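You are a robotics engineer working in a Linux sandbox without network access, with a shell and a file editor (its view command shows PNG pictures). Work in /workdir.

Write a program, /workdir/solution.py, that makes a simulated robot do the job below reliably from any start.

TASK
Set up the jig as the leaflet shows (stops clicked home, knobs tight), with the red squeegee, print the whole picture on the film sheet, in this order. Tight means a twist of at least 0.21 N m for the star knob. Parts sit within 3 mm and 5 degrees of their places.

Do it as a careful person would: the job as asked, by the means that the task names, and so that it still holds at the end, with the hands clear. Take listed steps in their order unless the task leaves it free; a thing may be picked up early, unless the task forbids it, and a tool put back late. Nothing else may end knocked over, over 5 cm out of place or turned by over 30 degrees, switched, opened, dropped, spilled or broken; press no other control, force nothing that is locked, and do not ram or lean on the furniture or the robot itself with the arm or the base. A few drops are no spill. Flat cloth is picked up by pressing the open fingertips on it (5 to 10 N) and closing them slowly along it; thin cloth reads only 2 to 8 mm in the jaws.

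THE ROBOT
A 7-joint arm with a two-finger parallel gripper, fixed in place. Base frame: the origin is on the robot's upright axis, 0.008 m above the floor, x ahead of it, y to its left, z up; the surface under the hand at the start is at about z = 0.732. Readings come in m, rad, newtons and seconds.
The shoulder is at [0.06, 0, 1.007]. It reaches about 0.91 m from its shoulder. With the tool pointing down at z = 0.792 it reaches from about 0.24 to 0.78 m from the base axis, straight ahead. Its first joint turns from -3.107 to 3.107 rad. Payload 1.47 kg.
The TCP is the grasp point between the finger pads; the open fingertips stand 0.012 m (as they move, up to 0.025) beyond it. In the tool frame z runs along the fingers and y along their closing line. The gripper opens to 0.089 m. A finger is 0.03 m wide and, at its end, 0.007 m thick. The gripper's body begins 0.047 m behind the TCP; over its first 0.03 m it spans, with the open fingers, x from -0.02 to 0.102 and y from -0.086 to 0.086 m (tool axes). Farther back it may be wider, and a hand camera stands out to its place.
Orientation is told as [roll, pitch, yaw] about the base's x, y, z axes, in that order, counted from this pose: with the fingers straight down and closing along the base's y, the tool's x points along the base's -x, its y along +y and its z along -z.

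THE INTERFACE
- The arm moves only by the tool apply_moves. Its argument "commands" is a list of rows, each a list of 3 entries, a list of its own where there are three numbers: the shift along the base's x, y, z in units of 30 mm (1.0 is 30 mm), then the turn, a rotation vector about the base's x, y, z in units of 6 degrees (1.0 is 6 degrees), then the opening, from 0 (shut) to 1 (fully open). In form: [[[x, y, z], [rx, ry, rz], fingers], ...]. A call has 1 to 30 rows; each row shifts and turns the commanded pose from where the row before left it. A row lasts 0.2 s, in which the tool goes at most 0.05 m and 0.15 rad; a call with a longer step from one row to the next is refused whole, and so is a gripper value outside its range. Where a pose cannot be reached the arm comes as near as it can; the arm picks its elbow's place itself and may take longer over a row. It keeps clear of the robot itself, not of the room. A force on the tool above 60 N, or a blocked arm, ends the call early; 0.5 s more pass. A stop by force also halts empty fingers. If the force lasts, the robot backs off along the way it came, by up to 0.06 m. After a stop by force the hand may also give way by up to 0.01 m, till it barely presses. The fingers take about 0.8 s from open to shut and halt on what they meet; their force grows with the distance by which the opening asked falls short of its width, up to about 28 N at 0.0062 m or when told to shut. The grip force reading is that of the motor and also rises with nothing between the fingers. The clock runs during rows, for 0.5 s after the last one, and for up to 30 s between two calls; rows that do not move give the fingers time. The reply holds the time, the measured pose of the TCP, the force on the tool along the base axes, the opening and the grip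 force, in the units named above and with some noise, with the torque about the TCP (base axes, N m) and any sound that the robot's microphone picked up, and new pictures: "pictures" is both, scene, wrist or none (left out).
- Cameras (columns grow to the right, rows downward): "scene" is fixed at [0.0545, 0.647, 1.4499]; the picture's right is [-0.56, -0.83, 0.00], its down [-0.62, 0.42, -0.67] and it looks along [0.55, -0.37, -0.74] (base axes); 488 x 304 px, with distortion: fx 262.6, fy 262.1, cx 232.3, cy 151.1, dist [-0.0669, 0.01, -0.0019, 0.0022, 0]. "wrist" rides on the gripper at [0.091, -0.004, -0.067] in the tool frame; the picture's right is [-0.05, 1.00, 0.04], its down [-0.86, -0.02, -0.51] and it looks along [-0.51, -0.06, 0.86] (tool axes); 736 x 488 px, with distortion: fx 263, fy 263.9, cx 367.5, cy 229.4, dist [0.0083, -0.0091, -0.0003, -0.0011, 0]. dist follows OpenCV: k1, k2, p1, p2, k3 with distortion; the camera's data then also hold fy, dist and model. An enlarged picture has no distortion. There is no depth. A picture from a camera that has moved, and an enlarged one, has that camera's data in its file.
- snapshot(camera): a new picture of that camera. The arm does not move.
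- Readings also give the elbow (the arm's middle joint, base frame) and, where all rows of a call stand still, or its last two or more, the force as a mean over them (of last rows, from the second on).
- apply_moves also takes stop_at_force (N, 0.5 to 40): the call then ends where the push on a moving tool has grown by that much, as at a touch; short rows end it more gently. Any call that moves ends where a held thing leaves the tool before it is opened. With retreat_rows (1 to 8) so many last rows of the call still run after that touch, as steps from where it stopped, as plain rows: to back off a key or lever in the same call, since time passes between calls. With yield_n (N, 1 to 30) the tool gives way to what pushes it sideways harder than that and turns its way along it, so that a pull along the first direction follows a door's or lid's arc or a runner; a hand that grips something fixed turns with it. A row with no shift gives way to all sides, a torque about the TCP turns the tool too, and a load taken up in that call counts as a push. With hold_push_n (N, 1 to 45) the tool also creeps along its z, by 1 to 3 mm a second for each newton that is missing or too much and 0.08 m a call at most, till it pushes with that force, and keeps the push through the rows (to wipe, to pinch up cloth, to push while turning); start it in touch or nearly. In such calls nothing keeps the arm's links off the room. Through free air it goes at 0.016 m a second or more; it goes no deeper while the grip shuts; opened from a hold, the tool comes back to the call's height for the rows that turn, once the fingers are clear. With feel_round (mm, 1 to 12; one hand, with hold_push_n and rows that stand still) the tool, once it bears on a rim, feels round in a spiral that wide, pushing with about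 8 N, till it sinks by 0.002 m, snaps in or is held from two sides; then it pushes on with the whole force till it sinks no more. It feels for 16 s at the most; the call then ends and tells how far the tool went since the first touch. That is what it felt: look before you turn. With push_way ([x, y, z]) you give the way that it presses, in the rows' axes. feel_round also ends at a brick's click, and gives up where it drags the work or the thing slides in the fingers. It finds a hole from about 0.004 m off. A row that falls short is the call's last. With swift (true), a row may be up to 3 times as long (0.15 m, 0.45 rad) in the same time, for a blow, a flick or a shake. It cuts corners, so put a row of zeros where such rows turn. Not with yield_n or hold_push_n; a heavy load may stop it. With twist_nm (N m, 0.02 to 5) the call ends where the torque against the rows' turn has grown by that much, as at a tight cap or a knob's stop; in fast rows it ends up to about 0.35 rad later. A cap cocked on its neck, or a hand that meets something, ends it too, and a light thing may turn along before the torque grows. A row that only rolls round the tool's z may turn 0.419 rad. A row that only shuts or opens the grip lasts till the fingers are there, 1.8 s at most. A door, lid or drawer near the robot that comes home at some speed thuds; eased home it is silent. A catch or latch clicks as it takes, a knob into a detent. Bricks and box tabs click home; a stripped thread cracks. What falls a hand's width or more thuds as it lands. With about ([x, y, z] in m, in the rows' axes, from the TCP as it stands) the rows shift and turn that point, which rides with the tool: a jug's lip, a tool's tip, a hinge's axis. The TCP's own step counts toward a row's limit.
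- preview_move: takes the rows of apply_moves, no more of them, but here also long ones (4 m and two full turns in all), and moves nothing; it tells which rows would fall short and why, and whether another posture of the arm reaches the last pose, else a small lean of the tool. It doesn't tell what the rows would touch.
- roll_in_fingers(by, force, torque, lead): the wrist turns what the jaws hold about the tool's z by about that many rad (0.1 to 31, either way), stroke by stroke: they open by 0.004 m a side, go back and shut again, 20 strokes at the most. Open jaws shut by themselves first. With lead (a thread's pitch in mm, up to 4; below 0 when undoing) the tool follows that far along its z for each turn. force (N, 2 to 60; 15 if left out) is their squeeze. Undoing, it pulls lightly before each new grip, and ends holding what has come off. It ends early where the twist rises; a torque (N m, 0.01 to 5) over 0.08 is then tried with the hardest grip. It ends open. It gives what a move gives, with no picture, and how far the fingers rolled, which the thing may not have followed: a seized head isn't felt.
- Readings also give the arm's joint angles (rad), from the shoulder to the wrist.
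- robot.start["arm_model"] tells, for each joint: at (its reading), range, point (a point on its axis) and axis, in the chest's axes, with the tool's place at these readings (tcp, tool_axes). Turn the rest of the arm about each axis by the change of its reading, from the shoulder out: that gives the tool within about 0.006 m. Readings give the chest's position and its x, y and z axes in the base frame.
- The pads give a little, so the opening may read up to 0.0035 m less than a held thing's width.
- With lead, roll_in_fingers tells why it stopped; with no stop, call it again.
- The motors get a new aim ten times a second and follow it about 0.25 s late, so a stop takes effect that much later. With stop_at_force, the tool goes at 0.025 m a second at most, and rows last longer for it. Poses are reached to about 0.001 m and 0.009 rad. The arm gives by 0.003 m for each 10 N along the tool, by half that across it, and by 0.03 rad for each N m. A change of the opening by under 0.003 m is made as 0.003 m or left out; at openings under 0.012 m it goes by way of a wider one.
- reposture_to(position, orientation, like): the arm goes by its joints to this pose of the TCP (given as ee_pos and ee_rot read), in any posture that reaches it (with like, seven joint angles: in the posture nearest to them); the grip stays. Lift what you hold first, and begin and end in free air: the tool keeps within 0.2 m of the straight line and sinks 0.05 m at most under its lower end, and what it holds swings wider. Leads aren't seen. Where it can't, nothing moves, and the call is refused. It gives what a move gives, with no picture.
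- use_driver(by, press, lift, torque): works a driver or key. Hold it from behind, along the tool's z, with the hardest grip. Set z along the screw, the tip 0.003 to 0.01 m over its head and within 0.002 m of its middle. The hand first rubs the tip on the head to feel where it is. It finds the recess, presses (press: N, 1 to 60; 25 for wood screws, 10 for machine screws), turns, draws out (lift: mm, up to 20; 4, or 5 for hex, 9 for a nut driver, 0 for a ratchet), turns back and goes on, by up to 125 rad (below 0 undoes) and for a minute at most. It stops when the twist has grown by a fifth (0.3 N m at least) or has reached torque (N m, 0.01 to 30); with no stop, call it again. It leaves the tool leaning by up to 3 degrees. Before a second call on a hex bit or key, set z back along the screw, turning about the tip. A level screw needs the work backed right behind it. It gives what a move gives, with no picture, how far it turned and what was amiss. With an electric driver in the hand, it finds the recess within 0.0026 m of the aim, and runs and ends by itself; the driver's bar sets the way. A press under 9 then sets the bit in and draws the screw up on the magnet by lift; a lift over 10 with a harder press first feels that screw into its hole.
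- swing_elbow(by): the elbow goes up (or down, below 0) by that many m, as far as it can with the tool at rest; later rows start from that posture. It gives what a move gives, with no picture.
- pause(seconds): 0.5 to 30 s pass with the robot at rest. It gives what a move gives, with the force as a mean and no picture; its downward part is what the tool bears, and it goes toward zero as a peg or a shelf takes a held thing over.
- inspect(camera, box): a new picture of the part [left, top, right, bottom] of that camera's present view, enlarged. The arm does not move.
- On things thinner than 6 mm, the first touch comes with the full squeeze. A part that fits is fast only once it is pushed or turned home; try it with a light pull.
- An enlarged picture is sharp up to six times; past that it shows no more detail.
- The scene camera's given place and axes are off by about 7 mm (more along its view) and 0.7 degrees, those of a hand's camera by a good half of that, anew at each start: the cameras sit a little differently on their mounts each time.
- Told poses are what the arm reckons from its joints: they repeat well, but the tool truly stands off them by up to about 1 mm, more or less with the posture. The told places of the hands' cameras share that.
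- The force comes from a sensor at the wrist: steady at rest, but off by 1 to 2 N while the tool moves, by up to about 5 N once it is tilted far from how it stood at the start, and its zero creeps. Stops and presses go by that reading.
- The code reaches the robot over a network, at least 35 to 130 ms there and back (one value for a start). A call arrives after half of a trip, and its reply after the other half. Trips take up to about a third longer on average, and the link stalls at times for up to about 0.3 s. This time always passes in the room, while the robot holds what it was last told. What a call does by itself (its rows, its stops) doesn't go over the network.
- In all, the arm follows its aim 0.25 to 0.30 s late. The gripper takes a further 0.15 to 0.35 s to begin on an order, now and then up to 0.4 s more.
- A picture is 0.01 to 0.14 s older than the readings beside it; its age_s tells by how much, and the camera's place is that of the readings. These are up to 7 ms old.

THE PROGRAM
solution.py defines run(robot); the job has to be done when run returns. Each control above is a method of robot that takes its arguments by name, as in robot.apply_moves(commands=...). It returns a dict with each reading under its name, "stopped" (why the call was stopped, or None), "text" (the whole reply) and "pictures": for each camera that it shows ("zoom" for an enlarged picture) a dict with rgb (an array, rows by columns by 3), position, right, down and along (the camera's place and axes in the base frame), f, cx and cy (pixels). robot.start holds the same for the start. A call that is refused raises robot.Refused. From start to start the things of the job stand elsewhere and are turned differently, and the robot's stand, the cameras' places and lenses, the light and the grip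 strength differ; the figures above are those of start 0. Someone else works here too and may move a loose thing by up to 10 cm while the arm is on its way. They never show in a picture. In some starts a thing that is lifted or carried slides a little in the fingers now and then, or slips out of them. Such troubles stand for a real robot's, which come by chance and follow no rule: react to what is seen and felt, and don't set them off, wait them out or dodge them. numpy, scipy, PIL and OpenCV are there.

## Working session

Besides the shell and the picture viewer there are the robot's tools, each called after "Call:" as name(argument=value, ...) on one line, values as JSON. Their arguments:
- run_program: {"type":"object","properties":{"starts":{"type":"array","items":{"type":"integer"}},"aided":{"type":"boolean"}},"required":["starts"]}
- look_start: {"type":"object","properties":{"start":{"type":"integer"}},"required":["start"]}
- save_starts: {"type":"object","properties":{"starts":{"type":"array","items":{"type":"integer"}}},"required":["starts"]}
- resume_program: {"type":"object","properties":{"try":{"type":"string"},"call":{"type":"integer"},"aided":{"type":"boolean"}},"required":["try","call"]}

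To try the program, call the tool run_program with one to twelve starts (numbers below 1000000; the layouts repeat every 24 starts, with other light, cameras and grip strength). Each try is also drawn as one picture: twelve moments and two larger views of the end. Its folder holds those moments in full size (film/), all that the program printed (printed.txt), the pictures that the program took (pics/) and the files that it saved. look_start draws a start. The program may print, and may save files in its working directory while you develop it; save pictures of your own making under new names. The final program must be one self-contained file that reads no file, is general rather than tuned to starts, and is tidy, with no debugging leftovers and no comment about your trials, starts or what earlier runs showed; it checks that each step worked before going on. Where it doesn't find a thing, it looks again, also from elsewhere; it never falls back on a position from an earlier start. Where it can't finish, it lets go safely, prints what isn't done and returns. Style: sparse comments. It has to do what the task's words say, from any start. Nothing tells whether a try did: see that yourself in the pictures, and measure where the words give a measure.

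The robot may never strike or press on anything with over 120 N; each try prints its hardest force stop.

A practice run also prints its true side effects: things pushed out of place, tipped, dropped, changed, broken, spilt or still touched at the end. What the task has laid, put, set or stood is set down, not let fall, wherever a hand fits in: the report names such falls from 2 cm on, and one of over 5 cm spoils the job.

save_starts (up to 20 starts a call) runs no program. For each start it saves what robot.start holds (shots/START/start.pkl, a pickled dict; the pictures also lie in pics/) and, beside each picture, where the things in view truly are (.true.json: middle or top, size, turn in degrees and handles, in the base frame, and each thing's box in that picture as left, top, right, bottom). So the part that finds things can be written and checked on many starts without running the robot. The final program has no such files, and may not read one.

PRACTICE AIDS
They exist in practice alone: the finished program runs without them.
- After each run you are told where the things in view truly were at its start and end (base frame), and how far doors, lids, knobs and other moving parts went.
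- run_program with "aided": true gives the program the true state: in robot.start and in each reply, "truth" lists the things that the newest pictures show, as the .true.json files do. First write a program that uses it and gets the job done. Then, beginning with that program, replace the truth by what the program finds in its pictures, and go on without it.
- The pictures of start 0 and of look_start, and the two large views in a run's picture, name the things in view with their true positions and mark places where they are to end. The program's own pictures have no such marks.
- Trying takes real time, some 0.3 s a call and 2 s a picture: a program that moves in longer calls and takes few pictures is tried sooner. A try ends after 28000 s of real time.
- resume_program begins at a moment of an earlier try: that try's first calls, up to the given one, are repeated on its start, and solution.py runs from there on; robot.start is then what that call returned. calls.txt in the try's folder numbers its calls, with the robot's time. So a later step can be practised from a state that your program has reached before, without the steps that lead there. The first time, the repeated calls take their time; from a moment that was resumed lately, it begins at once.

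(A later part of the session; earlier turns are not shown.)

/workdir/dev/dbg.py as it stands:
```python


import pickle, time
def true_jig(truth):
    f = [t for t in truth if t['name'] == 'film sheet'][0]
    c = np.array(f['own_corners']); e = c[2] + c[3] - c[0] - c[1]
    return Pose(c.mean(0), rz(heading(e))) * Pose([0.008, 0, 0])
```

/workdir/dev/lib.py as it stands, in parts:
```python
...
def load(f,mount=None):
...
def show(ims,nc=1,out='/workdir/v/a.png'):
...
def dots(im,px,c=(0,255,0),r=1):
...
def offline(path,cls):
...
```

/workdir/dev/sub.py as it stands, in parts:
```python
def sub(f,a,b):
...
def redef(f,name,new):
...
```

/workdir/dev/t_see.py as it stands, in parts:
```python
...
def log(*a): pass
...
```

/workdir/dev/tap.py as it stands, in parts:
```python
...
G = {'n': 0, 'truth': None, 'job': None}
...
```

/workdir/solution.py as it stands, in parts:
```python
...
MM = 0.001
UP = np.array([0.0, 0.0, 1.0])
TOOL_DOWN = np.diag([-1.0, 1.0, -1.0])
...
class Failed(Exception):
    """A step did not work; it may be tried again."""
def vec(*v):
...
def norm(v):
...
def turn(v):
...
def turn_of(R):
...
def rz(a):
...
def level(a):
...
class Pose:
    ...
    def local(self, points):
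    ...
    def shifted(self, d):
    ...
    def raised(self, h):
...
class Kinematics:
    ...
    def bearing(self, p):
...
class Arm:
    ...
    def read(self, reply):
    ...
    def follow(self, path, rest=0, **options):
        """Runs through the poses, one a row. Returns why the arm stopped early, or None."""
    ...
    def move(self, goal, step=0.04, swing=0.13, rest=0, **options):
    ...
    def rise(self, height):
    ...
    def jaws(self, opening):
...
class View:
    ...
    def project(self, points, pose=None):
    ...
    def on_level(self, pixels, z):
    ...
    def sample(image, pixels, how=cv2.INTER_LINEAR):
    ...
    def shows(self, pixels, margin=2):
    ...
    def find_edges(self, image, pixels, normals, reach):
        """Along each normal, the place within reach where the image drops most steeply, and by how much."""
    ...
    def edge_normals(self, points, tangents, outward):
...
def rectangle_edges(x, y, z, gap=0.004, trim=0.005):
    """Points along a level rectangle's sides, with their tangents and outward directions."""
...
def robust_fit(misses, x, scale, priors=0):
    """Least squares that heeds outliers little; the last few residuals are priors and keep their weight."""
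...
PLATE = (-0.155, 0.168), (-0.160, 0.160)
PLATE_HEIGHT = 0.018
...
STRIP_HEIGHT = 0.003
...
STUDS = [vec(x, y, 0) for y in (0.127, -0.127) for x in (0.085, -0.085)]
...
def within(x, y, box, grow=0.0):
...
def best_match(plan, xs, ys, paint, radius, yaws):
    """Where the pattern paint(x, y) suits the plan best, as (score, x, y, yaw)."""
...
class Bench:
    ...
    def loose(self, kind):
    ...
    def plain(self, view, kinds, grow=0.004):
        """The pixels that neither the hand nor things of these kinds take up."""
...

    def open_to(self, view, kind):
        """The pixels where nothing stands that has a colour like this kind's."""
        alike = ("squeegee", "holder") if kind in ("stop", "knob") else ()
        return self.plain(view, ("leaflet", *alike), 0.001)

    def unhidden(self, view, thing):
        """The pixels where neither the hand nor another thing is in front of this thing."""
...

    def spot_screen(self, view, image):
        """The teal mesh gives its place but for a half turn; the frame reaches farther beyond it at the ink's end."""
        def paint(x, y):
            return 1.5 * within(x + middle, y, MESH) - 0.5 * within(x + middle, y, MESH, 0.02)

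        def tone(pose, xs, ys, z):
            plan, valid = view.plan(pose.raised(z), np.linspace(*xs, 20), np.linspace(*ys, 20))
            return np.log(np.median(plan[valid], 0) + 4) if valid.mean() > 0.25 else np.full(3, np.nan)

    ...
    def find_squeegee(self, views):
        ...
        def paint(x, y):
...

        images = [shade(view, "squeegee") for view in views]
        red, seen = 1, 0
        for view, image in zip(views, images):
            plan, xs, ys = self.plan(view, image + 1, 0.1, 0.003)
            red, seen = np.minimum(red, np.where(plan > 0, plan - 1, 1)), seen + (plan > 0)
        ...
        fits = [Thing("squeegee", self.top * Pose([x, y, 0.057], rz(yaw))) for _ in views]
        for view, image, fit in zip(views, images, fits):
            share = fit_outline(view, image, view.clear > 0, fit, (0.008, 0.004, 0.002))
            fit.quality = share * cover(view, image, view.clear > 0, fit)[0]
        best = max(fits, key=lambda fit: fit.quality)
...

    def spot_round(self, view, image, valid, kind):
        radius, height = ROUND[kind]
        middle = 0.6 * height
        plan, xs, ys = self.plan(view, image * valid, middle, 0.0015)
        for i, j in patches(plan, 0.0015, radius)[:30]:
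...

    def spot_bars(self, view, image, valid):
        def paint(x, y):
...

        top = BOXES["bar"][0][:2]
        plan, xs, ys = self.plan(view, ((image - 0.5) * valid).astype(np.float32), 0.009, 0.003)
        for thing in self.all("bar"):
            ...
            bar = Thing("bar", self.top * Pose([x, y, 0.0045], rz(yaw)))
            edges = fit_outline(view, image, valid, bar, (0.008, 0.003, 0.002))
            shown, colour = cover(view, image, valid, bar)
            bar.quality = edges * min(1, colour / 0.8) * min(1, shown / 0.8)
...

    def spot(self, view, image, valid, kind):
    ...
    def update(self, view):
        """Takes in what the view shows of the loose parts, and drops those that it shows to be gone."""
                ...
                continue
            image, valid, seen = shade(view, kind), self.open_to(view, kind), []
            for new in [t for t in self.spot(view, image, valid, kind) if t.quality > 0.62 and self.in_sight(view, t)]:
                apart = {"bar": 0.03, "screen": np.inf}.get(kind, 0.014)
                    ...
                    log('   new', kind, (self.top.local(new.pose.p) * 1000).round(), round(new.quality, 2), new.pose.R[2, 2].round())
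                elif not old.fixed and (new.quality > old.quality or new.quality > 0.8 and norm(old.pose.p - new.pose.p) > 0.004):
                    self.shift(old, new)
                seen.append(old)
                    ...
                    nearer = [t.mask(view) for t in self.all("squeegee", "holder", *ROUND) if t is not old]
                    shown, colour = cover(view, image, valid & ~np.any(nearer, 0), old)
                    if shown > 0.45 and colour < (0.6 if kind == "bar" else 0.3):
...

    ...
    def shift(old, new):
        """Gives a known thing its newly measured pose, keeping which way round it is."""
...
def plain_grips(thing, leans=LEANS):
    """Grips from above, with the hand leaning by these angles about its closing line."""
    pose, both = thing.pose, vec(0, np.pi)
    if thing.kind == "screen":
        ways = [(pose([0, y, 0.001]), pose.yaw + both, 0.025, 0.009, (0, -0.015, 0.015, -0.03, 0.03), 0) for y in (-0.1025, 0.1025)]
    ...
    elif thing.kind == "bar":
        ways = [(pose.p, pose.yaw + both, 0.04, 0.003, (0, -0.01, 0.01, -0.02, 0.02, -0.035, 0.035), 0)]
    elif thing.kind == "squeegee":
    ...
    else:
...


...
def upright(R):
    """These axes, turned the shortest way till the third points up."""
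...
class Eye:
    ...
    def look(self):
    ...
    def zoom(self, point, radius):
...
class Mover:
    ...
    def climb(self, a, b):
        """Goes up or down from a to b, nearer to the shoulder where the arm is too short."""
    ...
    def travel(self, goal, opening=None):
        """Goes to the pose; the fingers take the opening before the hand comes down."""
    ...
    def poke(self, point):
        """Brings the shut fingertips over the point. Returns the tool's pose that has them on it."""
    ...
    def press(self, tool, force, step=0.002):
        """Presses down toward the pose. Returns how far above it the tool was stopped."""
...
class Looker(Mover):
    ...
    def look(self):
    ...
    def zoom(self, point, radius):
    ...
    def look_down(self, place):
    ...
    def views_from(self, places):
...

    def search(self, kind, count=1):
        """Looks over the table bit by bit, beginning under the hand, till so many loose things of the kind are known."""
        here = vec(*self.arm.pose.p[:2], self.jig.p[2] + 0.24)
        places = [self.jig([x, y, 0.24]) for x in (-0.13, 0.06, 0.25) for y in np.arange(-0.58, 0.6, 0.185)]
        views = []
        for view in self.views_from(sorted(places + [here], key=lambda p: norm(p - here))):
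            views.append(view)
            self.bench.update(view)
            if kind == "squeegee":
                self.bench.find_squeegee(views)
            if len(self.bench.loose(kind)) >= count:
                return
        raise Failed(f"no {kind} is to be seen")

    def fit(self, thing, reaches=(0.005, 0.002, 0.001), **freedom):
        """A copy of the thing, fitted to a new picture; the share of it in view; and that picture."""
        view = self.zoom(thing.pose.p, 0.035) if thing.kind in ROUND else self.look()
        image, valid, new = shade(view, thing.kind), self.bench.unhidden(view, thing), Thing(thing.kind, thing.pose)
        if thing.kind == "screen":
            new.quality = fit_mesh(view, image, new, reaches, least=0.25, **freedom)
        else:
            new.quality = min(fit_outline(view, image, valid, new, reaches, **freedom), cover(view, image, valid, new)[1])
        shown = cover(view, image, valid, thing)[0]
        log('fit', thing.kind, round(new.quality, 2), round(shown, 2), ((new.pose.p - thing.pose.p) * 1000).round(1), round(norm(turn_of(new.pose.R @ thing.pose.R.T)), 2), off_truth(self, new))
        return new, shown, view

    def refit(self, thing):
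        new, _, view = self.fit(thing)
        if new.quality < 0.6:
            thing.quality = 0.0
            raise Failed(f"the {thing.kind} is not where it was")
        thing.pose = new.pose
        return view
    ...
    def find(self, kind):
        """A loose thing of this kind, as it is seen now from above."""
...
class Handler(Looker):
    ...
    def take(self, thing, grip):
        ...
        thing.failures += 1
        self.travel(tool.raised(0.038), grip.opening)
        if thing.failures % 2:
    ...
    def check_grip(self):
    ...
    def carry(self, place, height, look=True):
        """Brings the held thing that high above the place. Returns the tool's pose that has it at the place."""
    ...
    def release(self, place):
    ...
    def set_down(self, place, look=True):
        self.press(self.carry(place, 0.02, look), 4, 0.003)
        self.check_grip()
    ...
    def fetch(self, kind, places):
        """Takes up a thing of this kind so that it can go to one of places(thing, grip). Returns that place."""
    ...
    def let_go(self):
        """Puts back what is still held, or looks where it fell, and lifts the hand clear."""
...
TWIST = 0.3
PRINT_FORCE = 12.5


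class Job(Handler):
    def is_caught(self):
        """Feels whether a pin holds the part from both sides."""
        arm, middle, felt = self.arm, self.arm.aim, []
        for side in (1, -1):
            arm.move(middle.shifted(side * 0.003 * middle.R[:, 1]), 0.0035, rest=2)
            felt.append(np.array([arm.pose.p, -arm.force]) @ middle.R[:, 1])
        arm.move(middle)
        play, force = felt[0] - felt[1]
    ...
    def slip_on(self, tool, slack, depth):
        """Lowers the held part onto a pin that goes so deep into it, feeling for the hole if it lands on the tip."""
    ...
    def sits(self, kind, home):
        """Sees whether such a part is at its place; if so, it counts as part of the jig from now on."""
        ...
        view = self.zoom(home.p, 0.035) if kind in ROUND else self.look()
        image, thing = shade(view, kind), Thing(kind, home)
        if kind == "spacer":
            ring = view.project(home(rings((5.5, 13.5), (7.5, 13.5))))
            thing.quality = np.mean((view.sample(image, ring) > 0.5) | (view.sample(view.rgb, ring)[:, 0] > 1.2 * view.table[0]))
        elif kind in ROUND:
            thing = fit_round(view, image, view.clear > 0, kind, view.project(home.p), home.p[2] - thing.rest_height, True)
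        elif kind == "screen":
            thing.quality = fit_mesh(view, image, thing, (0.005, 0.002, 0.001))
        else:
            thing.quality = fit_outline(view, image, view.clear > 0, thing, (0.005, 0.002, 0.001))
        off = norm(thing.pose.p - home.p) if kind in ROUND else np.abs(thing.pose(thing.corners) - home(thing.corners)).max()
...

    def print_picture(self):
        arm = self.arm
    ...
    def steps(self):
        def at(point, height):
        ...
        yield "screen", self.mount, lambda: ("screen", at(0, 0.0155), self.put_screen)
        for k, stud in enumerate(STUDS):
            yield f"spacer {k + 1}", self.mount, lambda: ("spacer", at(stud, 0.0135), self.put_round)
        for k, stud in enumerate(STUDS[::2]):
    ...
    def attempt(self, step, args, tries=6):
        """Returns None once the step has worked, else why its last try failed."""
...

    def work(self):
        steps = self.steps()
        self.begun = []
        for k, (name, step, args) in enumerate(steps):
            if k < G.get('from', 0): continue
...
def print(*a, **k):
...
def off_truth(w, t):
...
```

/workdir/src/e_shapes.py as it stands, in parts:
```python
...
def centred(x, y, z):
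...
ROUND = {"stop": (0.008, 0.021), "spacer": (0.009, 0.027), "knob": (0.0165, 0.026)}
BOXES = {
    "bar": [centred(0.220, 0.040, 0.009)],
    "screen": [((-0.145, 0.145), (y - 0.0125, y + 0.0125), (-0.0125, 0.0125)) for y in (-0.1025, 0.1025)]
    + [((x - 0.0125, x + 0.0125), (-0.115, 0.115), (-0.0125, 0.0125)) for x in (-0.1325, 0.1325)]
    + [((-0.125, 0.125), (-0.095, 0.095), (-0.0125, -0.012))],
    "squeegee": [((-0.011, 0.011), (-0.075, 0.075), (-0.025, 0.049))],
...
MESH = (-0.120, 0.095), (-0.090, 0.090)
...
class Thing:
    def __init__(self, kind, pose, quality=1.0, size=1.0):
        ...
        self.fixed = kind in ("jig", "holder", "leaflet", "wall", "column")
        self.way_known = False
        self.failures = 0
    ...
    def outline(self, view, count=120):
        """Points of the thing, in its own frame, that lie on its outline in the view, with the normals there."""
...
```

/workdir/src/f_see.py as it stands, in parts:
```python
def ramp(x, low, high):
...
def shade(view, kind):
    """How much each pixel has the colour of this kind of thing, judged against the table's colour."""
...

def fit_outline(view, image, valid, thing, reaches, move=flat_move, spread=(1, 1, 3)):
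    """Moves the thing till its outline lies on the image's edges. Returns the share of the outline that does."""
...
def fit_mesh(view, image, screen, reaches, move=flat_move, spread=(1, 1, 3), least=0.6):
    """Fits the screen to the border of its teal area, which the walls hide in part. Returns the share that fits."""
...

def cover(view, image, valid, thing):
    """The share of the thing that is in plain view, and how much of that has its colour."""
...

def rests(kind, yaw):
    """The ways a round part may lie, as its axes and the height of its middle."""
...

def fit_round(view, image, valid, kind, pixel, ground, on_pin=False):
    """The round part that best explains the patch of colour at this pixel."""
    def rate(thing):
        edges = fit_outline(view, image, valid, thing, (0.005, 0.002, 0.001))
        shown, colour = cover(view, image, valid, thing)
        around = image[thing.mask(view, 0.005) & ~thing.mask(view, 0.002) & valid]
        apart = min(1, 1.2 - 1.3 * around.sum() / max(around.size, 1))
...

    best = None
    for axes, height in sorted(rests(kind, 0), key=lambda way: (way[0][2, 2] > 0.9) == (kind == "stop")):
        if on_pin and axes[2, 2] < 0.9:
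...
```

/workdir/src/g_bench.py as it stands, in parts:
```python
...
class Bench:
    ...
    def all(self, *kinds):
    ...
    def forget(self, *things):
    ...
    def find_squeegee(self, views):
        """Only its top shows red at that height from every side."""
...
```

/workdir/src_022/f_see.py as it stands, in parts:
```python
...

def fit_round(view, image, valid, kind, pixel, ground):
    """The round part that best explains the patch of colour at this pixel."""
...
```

View /workdir/v/a.png

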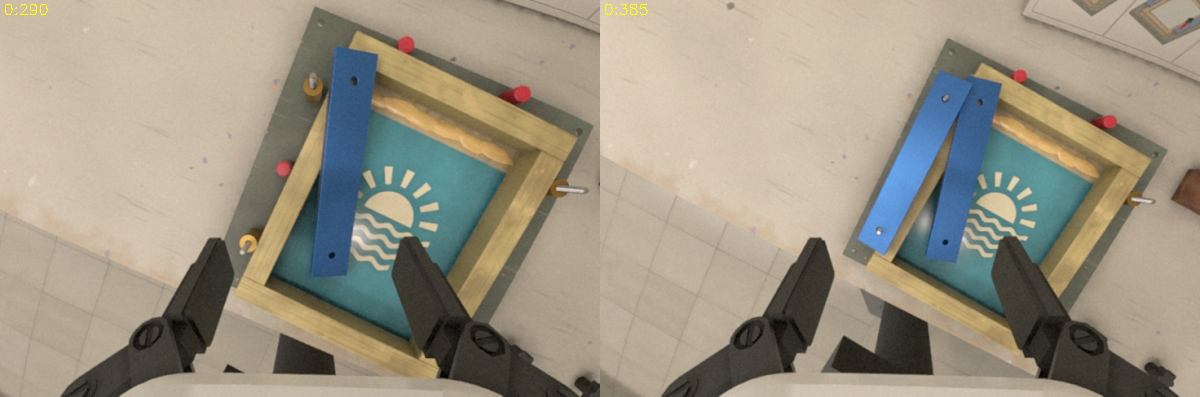

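```bash
cd /workdir && cp -r src src_027 && cat > /tmp/ed.py <<'E'
exec(open('/workdir/dev/sub.py').read())
import re
# ---- f_see
s=open('/workdir/src/f_see.py').read()
a,b=s.index('def fit_outline('),s.index('def rests(')
s=s[:a]+'''def free_move(pose, x):
    return Pose(pose.p + x[:3], turn(x[3:6]) @ pose.R)


class Shot:
    """A view as it shows one kind of thing: how much each pixel has its colour, and which pixels count."""

    def __init__(self, view, kind, valid=None):
        self.view, self.kind, self.image = view, kind, shade(view, kind)
        self.valid = view.clear > 0 if valid is None else valid

    def cover(self, thing, hidden=False):
        """The share of the thing that is in plain view, and how much of that has its colour."""
        mask = thing.mask(self.view)
        whole = self.view.shows(self.view.project(thing.pose(thing.corners))).mean()
        shown = mask & self.valid & np.logical_not(hidden)
        return min(whole, shown.sum() / max(mask.sum(), 1)), float(self.image[shown].mean()) if shown.any() else 0.0

    def edges(self, thing, span, least):
        """Points of the thing's outline, the edges found for them, their normals; and how many there should be."""
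        view = self.view
        points, normals = thing.mesh_border(view) if thing.kind == "screen" else thing.outline(view)
        if len(points) < 20:
            return (points[:0], normals[:0], normals[:0]), 20
        pixels = view.project(thing.pose(points))
        found, strength = view.find_edges(self.image, pixels, normals, span)
        shown = view.shows(pixels) & (view.sample(self.valid.view(np.uint8), pixels, cv2.INTER_NEAREST) > 0)
        good = shown & (strength * max(0.5, span / 40) > 0.02)
        return (points[good], found[good], normals[good]), max(shown.sum(), least * len(shown))


def fit_outline(shots, thing, reaches, move=flat_move, spread=(1, 1, 3), least=0.28):
    """Moves the thing till its outline lies on the edges in the shots. Returns the share of the outline that does."""
    def misses(x):
        pose = move(start, x)
        return np.concatenate([np.sum((shot.view.project(pose(points)) - found) * normals, 1) + np.tanh(x[-1])
                               for shot, (points, found, normals) in zip(shots, edges)] + [x / (*spread, 0.4)])

    if move is flat_move and thing.kind in ("stop", "spacer") and not thing.lying:
        spread = (1, 1, 1e-6)
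    start, x = thing.pose, np.zeros(len(spread) + 1)
    scale = shots[0].view.f[0] / max(shots[0].view.pose.local(start.p)[2], 0.6 * norm(shots[0].view.pose.p - start.p))
    for reach in reaches:
        span = max(2.0, reach * scale)
        edges, counts = zip(*(shot.edges(thing, span, least) for shot in shots))
        if sum(len(points) for points, _, _ in edges) < 15:
            return 0.0
        x = robust_fit(misses, x, 0.3 + 0.12 * span, len(x))
        thing.pose = move(start, x)
    slack = max(1.0, (1.0 if thing.kind == "screen" else 0.6) * MM * scale)
    return np.sum(np.abs(misses(x)[:-len(x)]) < slack) / sum(counts)


def wrong_way(view, pose):
    """How unlike the rest of the screen's frame the place of the rail at the ink's end looks."""
    def tone(xs, ys):
        plan, valid = view.plan(pose * Pose([0, 0, 0.0125]), np.linspace(*xs, 20), np.linspace(*ys, 20))
        return [np.log(np.median(plan[valid], 0) + 4)] if valid.mean() > 0.25 else []

    wood, rail = tone((-0.1, 0.1), (0.096, 0.11)) + tone((-0.1, 0.1), (-0.11, -0.096)), tone((0.128, 0.14), (-0.1, 0.1))
    if not wood or not rail:
        return np.nan
    off = rail[0] - np.mean(wood, 0)
    return 0.25 * abs(off.mean()) + norm(np.diff(off))


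def fit_screen(shots, mesh, **freedom):
    """The teal mesh gives the screen's pose but for a half turn; the frame reaches farther at the ink's end."""
    fits = [Thing("screen", mesh * Pose(R=rz(flip)) * Pose([-np.mean(MESH[0]), 0, 0])) for flip in (0, np.pi)]
    for fit in fits:
        fit.quality = fit_outline(shots, fit, (0.02, 0.008, 0.003, 0.002), least=0.6, **freedom)
    doubt = np.nansum([wrong_way(shot.view, fits[0].pose) - wrong_way(shot.view, fits[1].pose) for shot in shots])
    screen = fits[int(doubt > 0)]
    screen.way_known = abs(doubt) > 0.05
    return screen


def fit_fallen(shots, middle, yaw):
    """Fits of a large thing that lies anyhow, with its middle and its length roughly as given."""
    kind, freedom = shots[0].kind, {"move": free_move, "spread": (0.1, 0.1, 0.1, 1, 1, 1)}
    if kind == "screen":
        return [fit_screen(shots, Pose(middle, rz(yaw + k * np.pi / 2)), **freedom) for k in range(2)]
    across = rz(0 if kind == "bar" else np.pi / 2)
    fits = [Thing(kind, Pose(middle, rz(yaw) @ turn([roll, 0, 0]) @ across)) for roll in (0, 0.7, -0.7, np.pi / 2)]
    for fit in fits:
        fit.quality = fit_outline(shots, fit, (0.02, 0.008, 0.003, 0.002), **freedom)
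        if fit.pose.R[2, 2] < 0:
            fit.pose = fit.pose * Pose(R=TOOL_DOWN)
    return fits


'''+s[b:]
s=s.replace('def fit_round(view, image, valid, kind, pixel, ground, on_pin=False):','def fit_round(shot, pixel, ground, on_pin=False):')
s=s.replace('fit_outline(view, image, valid, thing, (0.005','fit_outline([shot], thing, (0.005').replace('cover(view, image, valid, thing)','shot.cover(thing)')
s=s.replace('around = image[thing.mask(view, 0.005) & ~thing.mask(view, 0.002) & valid]','around = shot.image[thing.mask(view, 0.005) & ~thing.mask(view, 0.002) & shot.valid]')
s=s.replace('    best = None\n    for axes, height in sorted','    view, kind, best = shot.view, shot.kind, None\n    for axes, height in sorted')
open('/workdir/src/f_see.py','w').write(s)
open('/workdir/src/e_shapes.py','a').write('''
    def mesh_border(self, view):
        """The same for the border of a screen's teal area, which the frame hides in part."""
        eye, opening, parts = self.pose.local(view.pose.p), centred(0.24, 0.18, 0)[:2], []
        for own, other, z in ((MESH, opening, -0.012), (opening, MESH, 0.0125)):
            edges = rectangle_edges(*own, z)
            through = eye + (edges[:, 0] - eye) * (eye[2] + z) / (eye[2] - z)
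            parts.append(edges[within(through[:, 0], through[:, 1], other, 0.0005)])
        edges, R = np.concatenate(parts), self.pose.R
        return edges[:, 0], view.edge_normals(self.pose(edges[:, 0]), edges[:, 1] @ R.T, edges[:, 2] @ R.T)[1]
''')
# ---- bench
redef('g','open_to','''    def open_to(self, view, kind):
        """The pixels where nothing stands that has a colour like this kind's."""
        alike = ("squeegee", "holder") if kind in ("stop", "knob") else ()
        return self.plain(view, ("leaflet", *alike), 0.001)
''')
redef('g','spot_screen','''    def spot_screen(self, shot):
        def paint(x, y):
            return 1.5 * within(x + middle, y, MESH) - 0.5 * within(x + middle, y, MESH, 0.02)

        middle = np.mean(MESH[0])
        teal = (ramp(shot.image, 0.55, 0.85) - 0.3) * self.plain(shot.view, ("bar", "leaflet"))
        score, x, y, yaw = best_match(*self.plan(shot.view, teal, 0.01, 0.005), paint, 0.175, np.radians(np.arange(0, 180, 3)))
        if score > 0.2:
            ground = PLATE_HEIGHT + STRIP_HEIGHT if within(x, y, PLATE) else 0.0
            yield fit_screen([shot], self.top * Pose([x, y, ground + 0.0125], rz(yaw)))
''')
sub('g','''        images = [shade(view, "squeegee") for view in views]
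        red, seen = 1, 0
        for view, image in zip(views, images):
            plan, xs, ys = self.plan(view, image + 1, 0.1, 0.003)''','''        shots = [Shot(view, "squeegee") for view in views]
        red, seen = 1, 0
        for shot in shots:
            plan, xs, ys = self.plan(shot.view, shot.image + 1, 0.1, 0.003)''')
sub('g','''        for view, image, fit in zip(views, images, fits):
            share = fit_outline(view, image, view.clear > 0, fit, (0.008, 0.004, 0.002))
            fit.quality = share * cover(view, image, view.clear > 0, fit)[0]''','''        for shot, fit in zip(shots, fits):
            fit.quality = fit_outline([shot], fit, (0.008, 0.004, 0.002)) * shot.cover(fit)[0]''')
sub('g','''    def spot_round(self, view, image, valid, kind):
        radius''','''    def spot_round(self, shot):
        view, kind = shot.view, shot.kind
        radius''')
sub('g','self.plan(view, image * valid, middle, 0.0015)','self.plan(view, shot.image * shot.valid, middle, 0.0015)')
sub('g','fit_round(view, image, valid, kind, pixel, ground)','fit_round(shot, pixel, ground)')
sub('g','def spot_bars(self, view, image, valid):','def spot_bars(self, shot):')
sub('g','''        top = BOXES["bar"][0][:2]
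        plan, xs, ys = self.plan(view, ((image - 0.5) * valid)''','''        view, top = shot.view, BOXES["bar"][0][:2]
        plan, xs, ys = self.plan(view, ((shot.image - 0.5) * shot.valid)''')
sub('g','fit_outline(view, image, valid, bar,','fit_outline([shot], bar,')
sub('g','cover(view, image, valid, bar)','shot.cover(bar)')
redef('g','spot','''    def spot(self, shot):
        return {"bar": self.spot_bars, "screen": self.spot_screen}.get(shot.kind, self.spot_round)(shot)

    def stray_shot(self, view, kind):
        """The view without the known things that have this kind's colour."""
        alike = ("stop", "holder") if kind == "squeegee" else ("bar",)
        return Shot(view, kind, self.plain(view, ("leaflet", *alike), 0.003))

    def stray_patch(self, shot):
        """The middle and the way of the largest patch of the colour, if it is large; else None."""
        plan, xs, ys = self.plan(shot.view, shot.image * shot.valid, 0.025, 0.003)
        solid = ndimage.binary_opening(plan > 0.8)
        labels = ndimage.label(ndimage.binary_dilation(solid, iterations=8))[0] * solid
        sizes = np.bincount(labels[solid], minlength=1)
        if sizes.max() < 130:
            return None
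        (i, j), (a, b), angle = cv2.minAreaRect(np.argwhere(labels == sizes.argmax()).astype(np.float32))
        return self.top([xs[0] + 0.003 * i, ys[0] + 0.003 * j, 0.025]), self.top.yaw + np.radians(angle + 90 * (b > a))
''')
sub('g','''            image, valid, seen = shade(view, kind), self.open_to(view, kind), []
            for new in [t for t in self.spot(view, image, valid, kind) if''','''            shot, seen = Shot(view, kind, self.open_to(view, kind)), []
            for new in [t for t in self.spot(shot) if''')
sub('g','cover(view, image, valid & ~np.any(nearer, 0), old)','shot.cover(old, np.any(nearer, 0))')
sub('g','''                elif not old.fixed and (new.quality > old.quality or new.quality > 0.8 and norm(old.pose.p - new.pose.p) > 0.004):
                    self.shift(old, new)''','''                elif not old.fixed and not old.fallen:
                    if new.quality > old.quality or new.quality > 0.8 and norm(old.pose.p - new.pose.p) > 0.004:
                        self.shift(old, new)''')
sub('e','self.way_known = False','self.way_known = self.fallen = False')
# ---- looker
redef('m','fit','''    def fit(self, thing, reaches=(0.005, 0.002, 0.001), **freedom):
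        """A copy of the thing, fitted to a new picture; the share of it in view; and that picture."""
        view = self.zoom(thing.pose.p, 0.035) if thing.kind in ROUND else self.look()
        shot, new = Shot(view, thing.kind, self.bench.unhidden(view, thing)), Thing(thing.kind, thing.pose)
        new.quality = fit_outline([shot], new, reaches, **freedom)
        if thing.kind != "screen":
            new.quality = min(new.quality, shot.cover(new)[1])
        log('fit', thing.kind, round(new.quality, 2), round(shot.cover(thing)[0], 2), ((new.pose.p - thing.pose.p) * 1000).round(1), round(norm(turn_of(new.pose.R @ thing.pose.R.T)), 2), off_truth(self, new))
        return new, shot.cover(thing)[0], view
''')
redef('m','search','''    def search(self, kind, count=1):
        """Looks over the table bit by bit, beginning under the hand, till so many loose things of the kind are known."""
        height = 0.24 if kind in ROUND else 0.3
        here = vec(*self.arm.pose.p[:2], self.jig.p[2] + height)
        places = [self.jig([x, y, height]) for x in (-0.13, 0.06, 0.25) for y in np.arange(-0.58, 0.6, 0.185)]
        for view in self.views_from(sorted(places + [here], key=lambda p: norm(p - here))):
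            if kind not in ROUND:
                self.locate(kind, view)
            self.bench.update(view)
            if len(self.bench.loose(kind)) >= count:
                return
        raise Failed(f"no {kind} is to be seen")

    def locate(self, kind, first):
        """Measures from several sides how a large thing lies, if the view shows one that is not yet known."""
        patch = self.bench.stray_patch(self.bench.stray_shot(first, kind))
        if not patch:
            return
        asides = [0] + [0.12 * level(self.kin.bearing(patch[0]) + k * np.pi / 2) for k in range(4)]
        views = self.views_from(patch[0] + 0.28 * UP + aside for aside in asides)
        shots = [self.bench.stray_shot(view, kind) for view in [*views, first]]
        view, (middle, yaw) = shots[0].view, self.bench.stray_patch(shots[0]) or patch
        middles = [view.on_level(view.project(middle), self.table + height) for height in (0.01, 0.04, 0.07)]
        thing = max((fit for middle in middles for fit in fit_fallen(shots, middle, yaw)), key=lambda fit: fit.quality)
        log('located', kind, round(thing.quality, 2), len(shots), (self.jig.local(thing.pose.p) * 1000).round(), thing.pose.R[2].round(2), off_truth(self, thing))
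        if thing.quality > 0.5:
            thing.fallen = True
            self.bench.things.append(thing)
''')
sub('m','''            thing.quality = 0.0
            raise Failed(f"the {thing.kind} is not where it was")
        thing.pose = new.pose''','''            thing.quality = 0.0
            raise Failed(f"the {thing.kind} is not where it was")
        thing.pose = new.pose''')
sub('m','if new.quality < 0.6:\n            thing.quality = 0.0','if new.quality < (0.45 if thing.fallen else 0.6):\n            thing.quality = 0.0')
# ---- grips
sub('i','''    pose, both = thing.pose, vec(0, np.pi)
''','''    if thing.kind not in ROUND:
        thing = Thing(thing.kind, Pose(thing.pose.p, upright(thing.pose.R)))
    pose, both = thing.pose, vec(0, np.pi)
''')
sub('i','(0, -0.01, 0.01, -0.02, 0.02, -0.035, 0.035)','(0, -0.01, 0.01, -0.02, 0.02, -0.035, 0.035, -0.055, 0.055)')
sub('n','self.travel(tool.raised(0.038), grip.opening)','self.travel(tool.shifted(0.038 * (UP if thing.kind in ROUND or grip.rough else thing.pose.R[:, 2])), grip.opening)')
sub('n','self.press(self.carry(place, 0.02, look), 4, 0.003)','self.press(self.carry(place, 0.06 if self.held.kind in ("screen", "squeegee") else 0.02, look), 4, 0.003)')
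# ---- job
sub('p','''        image, thing = shade(view, kind), Thing(kind, home)''','''        shot, thing = Shot(view, kind), Thing(kind, home)''')
sub('p','view.sample(image, ring)','view.sample(shot.image, ring)')
sub('p','fit_round(view, image, view.clear > 0, kind, view.project','fit_round(shot, view.project')
sub('p','''        elif kind == "screen":
            thing.quality = fit_mesh(view, image, thing, (0.005, 0.002, 0.001))
        else:
            thing.quality = fit_outline(view, image, view.clear > 0, thing, (0.005, 0.002, 0.001))''','''        else:
            thing.quality = fit_outline([shot], thing, (0.005, 0.002, 0.001), least=0.5)''')
sub('p','side * 0.003 * middle.R[:, 1]), 0.0035','side * 0.0027 * middle.R[:, 1]), 0.003')
sub('p','PRINT_FORCE = 12.5','PRINT_FORCE = 13.0')
redef('p','print_picture','''    def square_screen(self, home):
        """Pushes the screen up to its stops from within, if it has left them."""
        arm = self.arm
        for _ in range(3):
            if self.sits("screen", home):
                return
            tool = self.poke(home.p + 0.002 * UP)
            if arm.move(tool, 0.005, stop_at_force=4):
                break
            for way in (0.09 * home.R[:, 1], 0.12 * home.R[:, 0]):
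                arm.move(tool.shifted(way), 0.005, stop_at_force=10)
                arm.move(tool, 0.02)
        raise Failed("the screen is not at its stops")

    def stroke(self, place):
        """Draws the lip from the ink over the mesh. Returns whether it went all the way, pressing as it should."""
        arm, tool = self.arm, self.carry(place, 0.04)
        free = arm.force[2]
        if not -0.008 < self.press(tool, 5, 0.004) < 0.012:
            raise Failed("the lip did not reach the mesh")
        arm.follow([arm.aim] * 8, hold_push_n=PRINT_FORCE)
        push = PRINT_FORCE + float(np.clip(PRINT_FORCE - (arm.force[2] - free), -1, 4))
        stopped = arm.move(arm.aim.shifted(-0.19 * self.jig.R[:, 0]), 0.0066, hold_push_n=push)
        pressed = arm.force[2] - free
        log('stroke', push, pressed, stopped)
        self.check_grip()
        arm.rise(0.045)
        return not stopped and pressed > 10.5

    def bare_share(self):
        """How much of the stencil's middle shows teal; ink drawn over it lessens that."""
        view, xs = self.look_down(self.jig([0, 0, 0.26])), np.arange(-0.05, 0.05, 0.001)
        plan, valid = view.plan(self.jig.raised(STRIP_HEIGHT), xs, xs, shade(view, "screen"))
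        log('bare', plan[valid].mean())
        return plan[valid].mean()

    def print_picture(self):
        start = self.jig([0.108, 0, 0.0545])
        if self.bare is None:
            self.rack, self.bare = self.find("squeegee").pose, self.bare_share()
        place = self.fetch("squeegee", lambda thing, grip: [Pose(start, rz(self.jig.yaw + a)) for a in (0, np.pi)])
        for _ in range(4):
            if self.strokes < 2:
                self.strokes += self.stroke(place)
        self.slip_on(self.carry(self.rack, 0.06), 0.004, 0.04)
        self.release(self.rack)
        if self.strokes < 2 or self.bare_share() > 0.85 * self.bare:
            self.strokes = 0
            raise Failed("the ink was not drawn over the whole stencil")
        if not self.sits("squeegee", self.rack):
            raise Failed("the squeegee is not back in its holder")
''')
sub('p','''class Job(Handler):
''','''class Job(Handler):
    def __init__(self, robot):
        super().__init__(robot)
        self.begun = []
        self.rack = self.bare = None
        self.strokes = 0

''')
sub('p','''        for k, stud in enumerate(STUDS):
            yield f"knob''','''        yield "screen at its stops", self.square_screen, lambda: (at(0, 0.0155),)
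        for k, stud in enumerate(STUDS):
            yield f"knob''')
sub('p','''        self.begun = []
        for k, (name''','''        for k, (name''')
sub('p','''            if why:
                print(''','''            if why:
                self.attempt(self.withdraw, (), 2)
                print(''')
sub('p','''    def work(self):''','''    def withdraw(self):
        self.let_go() if self.held else self.arm.jaws(self.arm.opening)
        self.climb(self.arm.aim, self.arm.aim.raised(max(0.0, self.table + 0.22 - self.arm.aim.p[2])))

    def work(self):''')
E
python3 /tmp/ed.py && grep -n -E "fit_mesh|cover\(view|image, valid" src/*.py; dev/build.sh dev/full.py; python3 -m pyflakes solution.py 2>&1 | head; cat dev/t_see.py dev/lib.py
```

```text
src/d_jig.py:35:    def detail(image, valid):
python3.13: No module named pyflakes
exec(open('dev/cache.py').read())
import collections
def log(*a): pass
Q=collections.defaultdict(list); F=collections.defaultdict(list); crops=[]
def crop(v,im,t,label):
    c=v.project(t.pose.p); M=np.float32([[2,0,60-2*c[0]],[0,2,60-2*c[1]]]); a=cv2.warpAffine(255*(v.rgb/255)**.7,M,(120,120)); b=np.dstack([cv2.warpAffine(im*255,M,(120,120))]*3)
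    dots(b,(v.project(t.pose(t.outline(v,40)[0]))-c)*2+60,(255,0,0),.6); o=np.ascontiguousarray(np.hstack([a,b]).astype(np.uint8)); cv2.putText(o,label,(2,11),0,.4,(0,255,0),1); crops.append(o)
for run in sys.argv[2:]:
    B,S,T=survey_of(run)
    s=B.all('squeegee')[0]; x=[t for k,t in T.items() if k[0]=='squeegee'][0]; o=f"sq {((s.pose.p-x['centre'])*1000).round(1)} {wrap(np.degrees(s.pose.yaw)-x['yaw']-90,180):.1f} q{s.quality:.2f}"
    best=collections.defaultdict(float)
    for v in S:
        for kind in sys.argv[1].split(','):
            im=shade(v,kind)
            for t in B.spot(v,im,B.open_to(v,kind),kind):
                if not B.in_sight(v,t): continue
                k=min([k for k in T if k[0]==kind],key=lambda k:norm(k[1]-t.pose.p)); d=norm(k[1]-t.pose.p)
                if d<.004 and t.lying==(kind=='stop') and not t.upside_down:
                    Q[kind].append(t.quality); best[k]=max(best[k],t.quality)
                    if t.quality<.65: crop(v,im,t,f'{t.quality:.2f}')
                elif t.quality>.5: F[kind].append((round(t.quality,2),round(d,3))); crop(v,im,t,f'F{t.quality:.2f} {t.pose.R[2,2]:.0f}')
    print(run,o,' '.join(f'{k[0][:2]}{best[k]:.2f}' for k in sorted(T) if k[0] in sys.argv[1]))
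for k in Q: print(k,len(Q[k]),np.percentile(Q[k],[5,25,50,75]).round(2),F[k])
show(crops[:36],6,os.environ.get('OUT','/workdir/v/a.png'))
import glob,sys,os,json
for _f in sorted(glob.glob('/workdir/src/*.py'))+['/workdir/dev/dbg.py']:
    exec(compile(open(_f).read(),_f,'exec'))
np.set_printoptions(suppress=True,precision=4,linewidth=180,legacy='1.25')
def load(f,mount=None):
    d=pickle.load(open(f,'rb'))
    if d['rgb'].ndim<3: d['rgb']=cv2.imdecode(d['rgb'],1)
    if d.get('cam')=='scene':
        v=View(d); v.d=d; return v
    v=View(d,mount or (Pose(*d['mount']) if 'mount' in d else None),Pose(d['p'],d['R']),d.get('width',OPEN)); v.d=d; v.J=Pose(*d['jig']) if 'jig' in d else None; v.name=f; return v
def show(ims,nc=1,out='/workdir/v/a.png'):
    ims=[np.clip(i if i.ndim==3 else np.dstack([i]*3),0,255).astype(np.uint8)[:,:,::-1] for i in ims]
    h=max(i.shape[0] for i in ims); w=max(i.shape[1] for i in ims)
    ims=[np.pad(i,((0,h-i.shape[0]),(0,w-i.shape[1]),(0,0))) for i in ims]
    while len(ims)%nc: ims.append(ims[0]*0)
    cv2.imwrite(out,np.vstack([np.hstack(ims[i:i+nc]) for i in range(0,len(ims),nc)]))
def dots(im,px,c=(0,255,0),r=1):
    for p in np.reshape(px,(-1,2)): cv2.circle(im,tuple(int(v) for v in np.round(np.clip(p,-9999,9999)*16)),int(r*16),c,-1,cv2.LINE_AA,4)
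    return im
def views(run): return [load(f) for f in sorted(glob.glob(f'/workdir/runs/{run}/i*.pkl'))]
def grid(v,F,hx,hy,cell,g=0.01,gain=1.4):
    xs=np.arange(-round(hx/cell),round(hx/cell)+1)*cell; ys=np.arange(-round(hy/cell),round(hy/cell)+1)*cell
    im=v.plan(F,xs,ys)[0]*gain
    for i,x in enumerate(xs):
        if abs(wrap(x,g))<cell/2: im[i,::(6 if abs(x)>1e-6 else 2)]=(0,255,0)
    for i,x in enumerate(ys):
        if abs(wrap(x,g))<cell/2: im[::(6 if abs(x)>1e-6 else 2),i]=(0,255,0)
    return im
def tr(v,name): return [t for t in v.d['truth'] if name in t['name']]
def tpose(t): return Pose(t['centre'],rz(np.radians(t['yaw'])))
def offline(path,cls):
    cwd=os.getcwd(); os.chdir('/tmp'); exec(open('/workdir/dev/tap.py').read(),globals()); os.chdir(cwd)
    globals()['log']=_print; globals()['print']=_print
    blob=open(path,'rb').read()
    class R: start=pickle.loads(blob)['start']; Refused=ValueError
    return load_state(R,blob,cls)
```

```bash
cd /workdir && cat > /tmp/t.py <<'E'
exec(open('/workdir/dev/lib.py').read())
import time
w=offline('/workdir/runs/027_start0/s9.state',Job); B=w.bench
V=[load(f) for f in sorted(glob.glob('/workdir/runs/027_start0/i0*.pkl')) if 289<int(f[-8:-4])<312]
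print([w.jig.local(v.pose.p).round(2) for v in V])
w.views_from=lambda p:V[:4]; G['truth']=V[0].d['truth']
t=time.time(); w.locate('bar',V[0]); print(time.time()-t); b=B.things[-1]
ims=[]
for v in V[:2]:
    s=B.stray_shot(v,'bar'); im=np.dstack([s.image*s.valid*255]*3); dots(im,v.project(b.pose(b.outline(v)[0])),(255,0,0)); ims.append(im)
show(ims,2)
# stray patches where there should be none, and the nominal survey
for run in ('027_start2','027_start4','027_start6','024_start1','024_start5','024_start11'):
    w=offline(f'/workdir/runs/{run}/s1.state',Job); B=w.bench; V=[load(f) for f in sorted(glob.glob(f'/workdir/runs/{run}/i00[0-4]*.pkl'))]; V=[load(v.name,w.eye.mount) for v in V if v.d['who'].startswith('survey') and 'look_down' in v.d['who']]
    log=lambda *a:0
    B.forget(*B.all('screen','bar',*ROUND)); B.find_squeegee(V); [B.update(v) for v in V]
    print(run,[(t.kind[:2],round(t.quality,2)) for t in B.all('screen','bar','squeegee')],len(B.all(*ROUND)),[bool(B.stray_patch(B.stray_shot(v,'bar'))) for v in V],B.all('screen')[0].way_known)
E
python3 /tmp/t.py
```

```text
[array([0.01, 0.1 , 0.24]), array([0.06, 0.16, 0.24]), array([ 0.06, -0.02,  0.24]), array([-0.13,  0.16,  0.24]), array([-0.13, -0.03,  0.24]), array([0.25, 0.16, 0.24]), array([0.06, 0.35, 0.24]), array([ 0.25, -0.02,  0.24])]Traceback (most recent call last):
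  File "/tmp/t.py", line 7, in <module>
    t=time.time(); w.locate('bar',V[0]); print(time.time()-t); b=B.things[-1]
                   ~~~~~~~~^^^^^^^^^^^^
  File "/workdir/src/m_job.py", line 205, in locate
    patch = self.bench.stray_patch(self.bench.stray_shot(first, kind))
                                   ~~~~~~~~~~~~~~~~~~~~~^^^^^^^^^^^^^
  File "/workdir/src/g_bench.py", line 194, in stray_shot
    return Shot(view, kind, self.plain(view, ("leaflet", *alike), 0.003))
  File "/workdir/src/f_see.py", line 43, in __init__
    self.view, self.kind, self.image = view, kind, shade(view, kind)
                                                   ~~~~~^^^^^^^^^^^^
  File "/workdir/src/f_see.py", line 7, in shade
    tone = np.log((cv2.GaussianBlur(view.rgb, (0, 0), 0.5 + view.f[0] / 2000) + 4) / (view.table + 4))
                                                                                      ^^^^^^^^^^
AttributeError: 'View' object has no attribute 'table'
```

View /workdir/v/a.png

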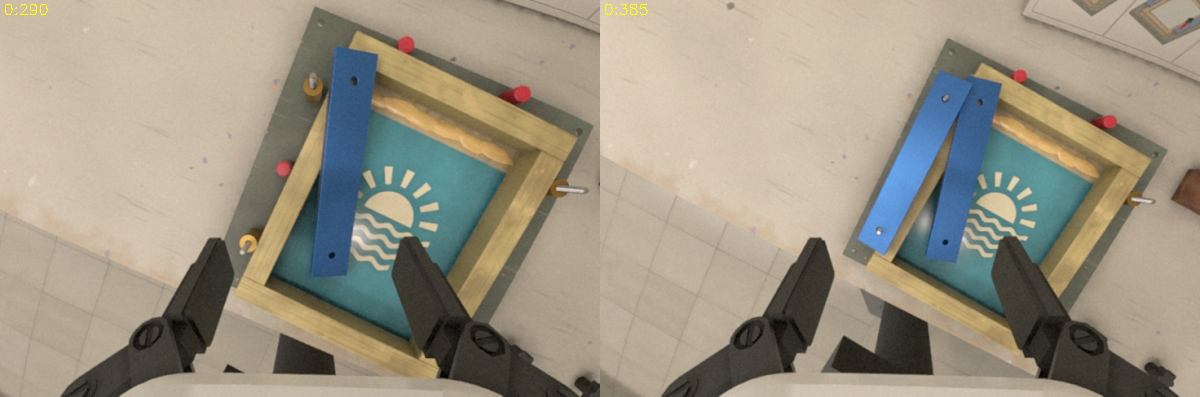

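```bash
cd /workdir && ls && ls src dev runs | head -120 && wc -l src/*.py
```

```text
__pycache__
dev
pics
runs
shots
solution.py
src
src_022
src_027
start0
v
dev:
_x.py
base0.py
build.sh
c.sh
cache.py
dbg.py
dist.py
dry.py
e.sh
feas.py
full.py
l.sh
lib.py
m.py
mk.py
moved.py
p.py
post.py
pp.py
sheet.py
slides.py
sub.py
t_see.py
tap.py
x1.py
x2.py
x3.py
x_collect.py
x_hand.py

runs:
002_start1
004_start0
005_start0
007_start0
007_start3
007_start9
008_start1
008_start10
008_start2
008_start4
008_start5
008_start6
008_start7
008_start8
009_start0
010_start0
011_start0
012_start0
013_start0
014_start0
015_start0
016_start0
017_start0
018_start0
019_start0
020_start0
020_start1
020_start2
021_start0
022_start0
022_start1
022_start10
022_start11
022_start2
022_start3
022_start4
022_start5
022_start6
022_start7
022_start8
022_start9
023_start0
024_start0
024_start1
024_start10
024_start11
024_start2
024_start3
024_start4
024_start5
024_start6
024_start7
024_start8
024_start9
025_start6
026_start6
027_start0
027_start2
027_start4
027_start6
028_start2
029_start2
030_start2
031_start2
032_start2
033_start2
034_start2

src:
a_core.py
b_arm.py
c_view.py
d_jig.py
e_shapes.py
f_see.py
g_bench.py
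h_hand.py
i_grip.py
k_eye.py
m_job.py
n_handle.py
p_job.py
  164 src/a_core.py
   91 src/b_arm.py
  120 src/c_view.py
   92 src/d_jig.py
  128 src/e_shapes.py
  163 src/f_see.py
  241 src/g_bench.py
   54 src/h_hand.py
   75 src/i_grip.py
   26 src/k_eye.py
  297 src/m_job.py
  184 src/n_handle.py
  233 src/p_job.py
 1868 total
```

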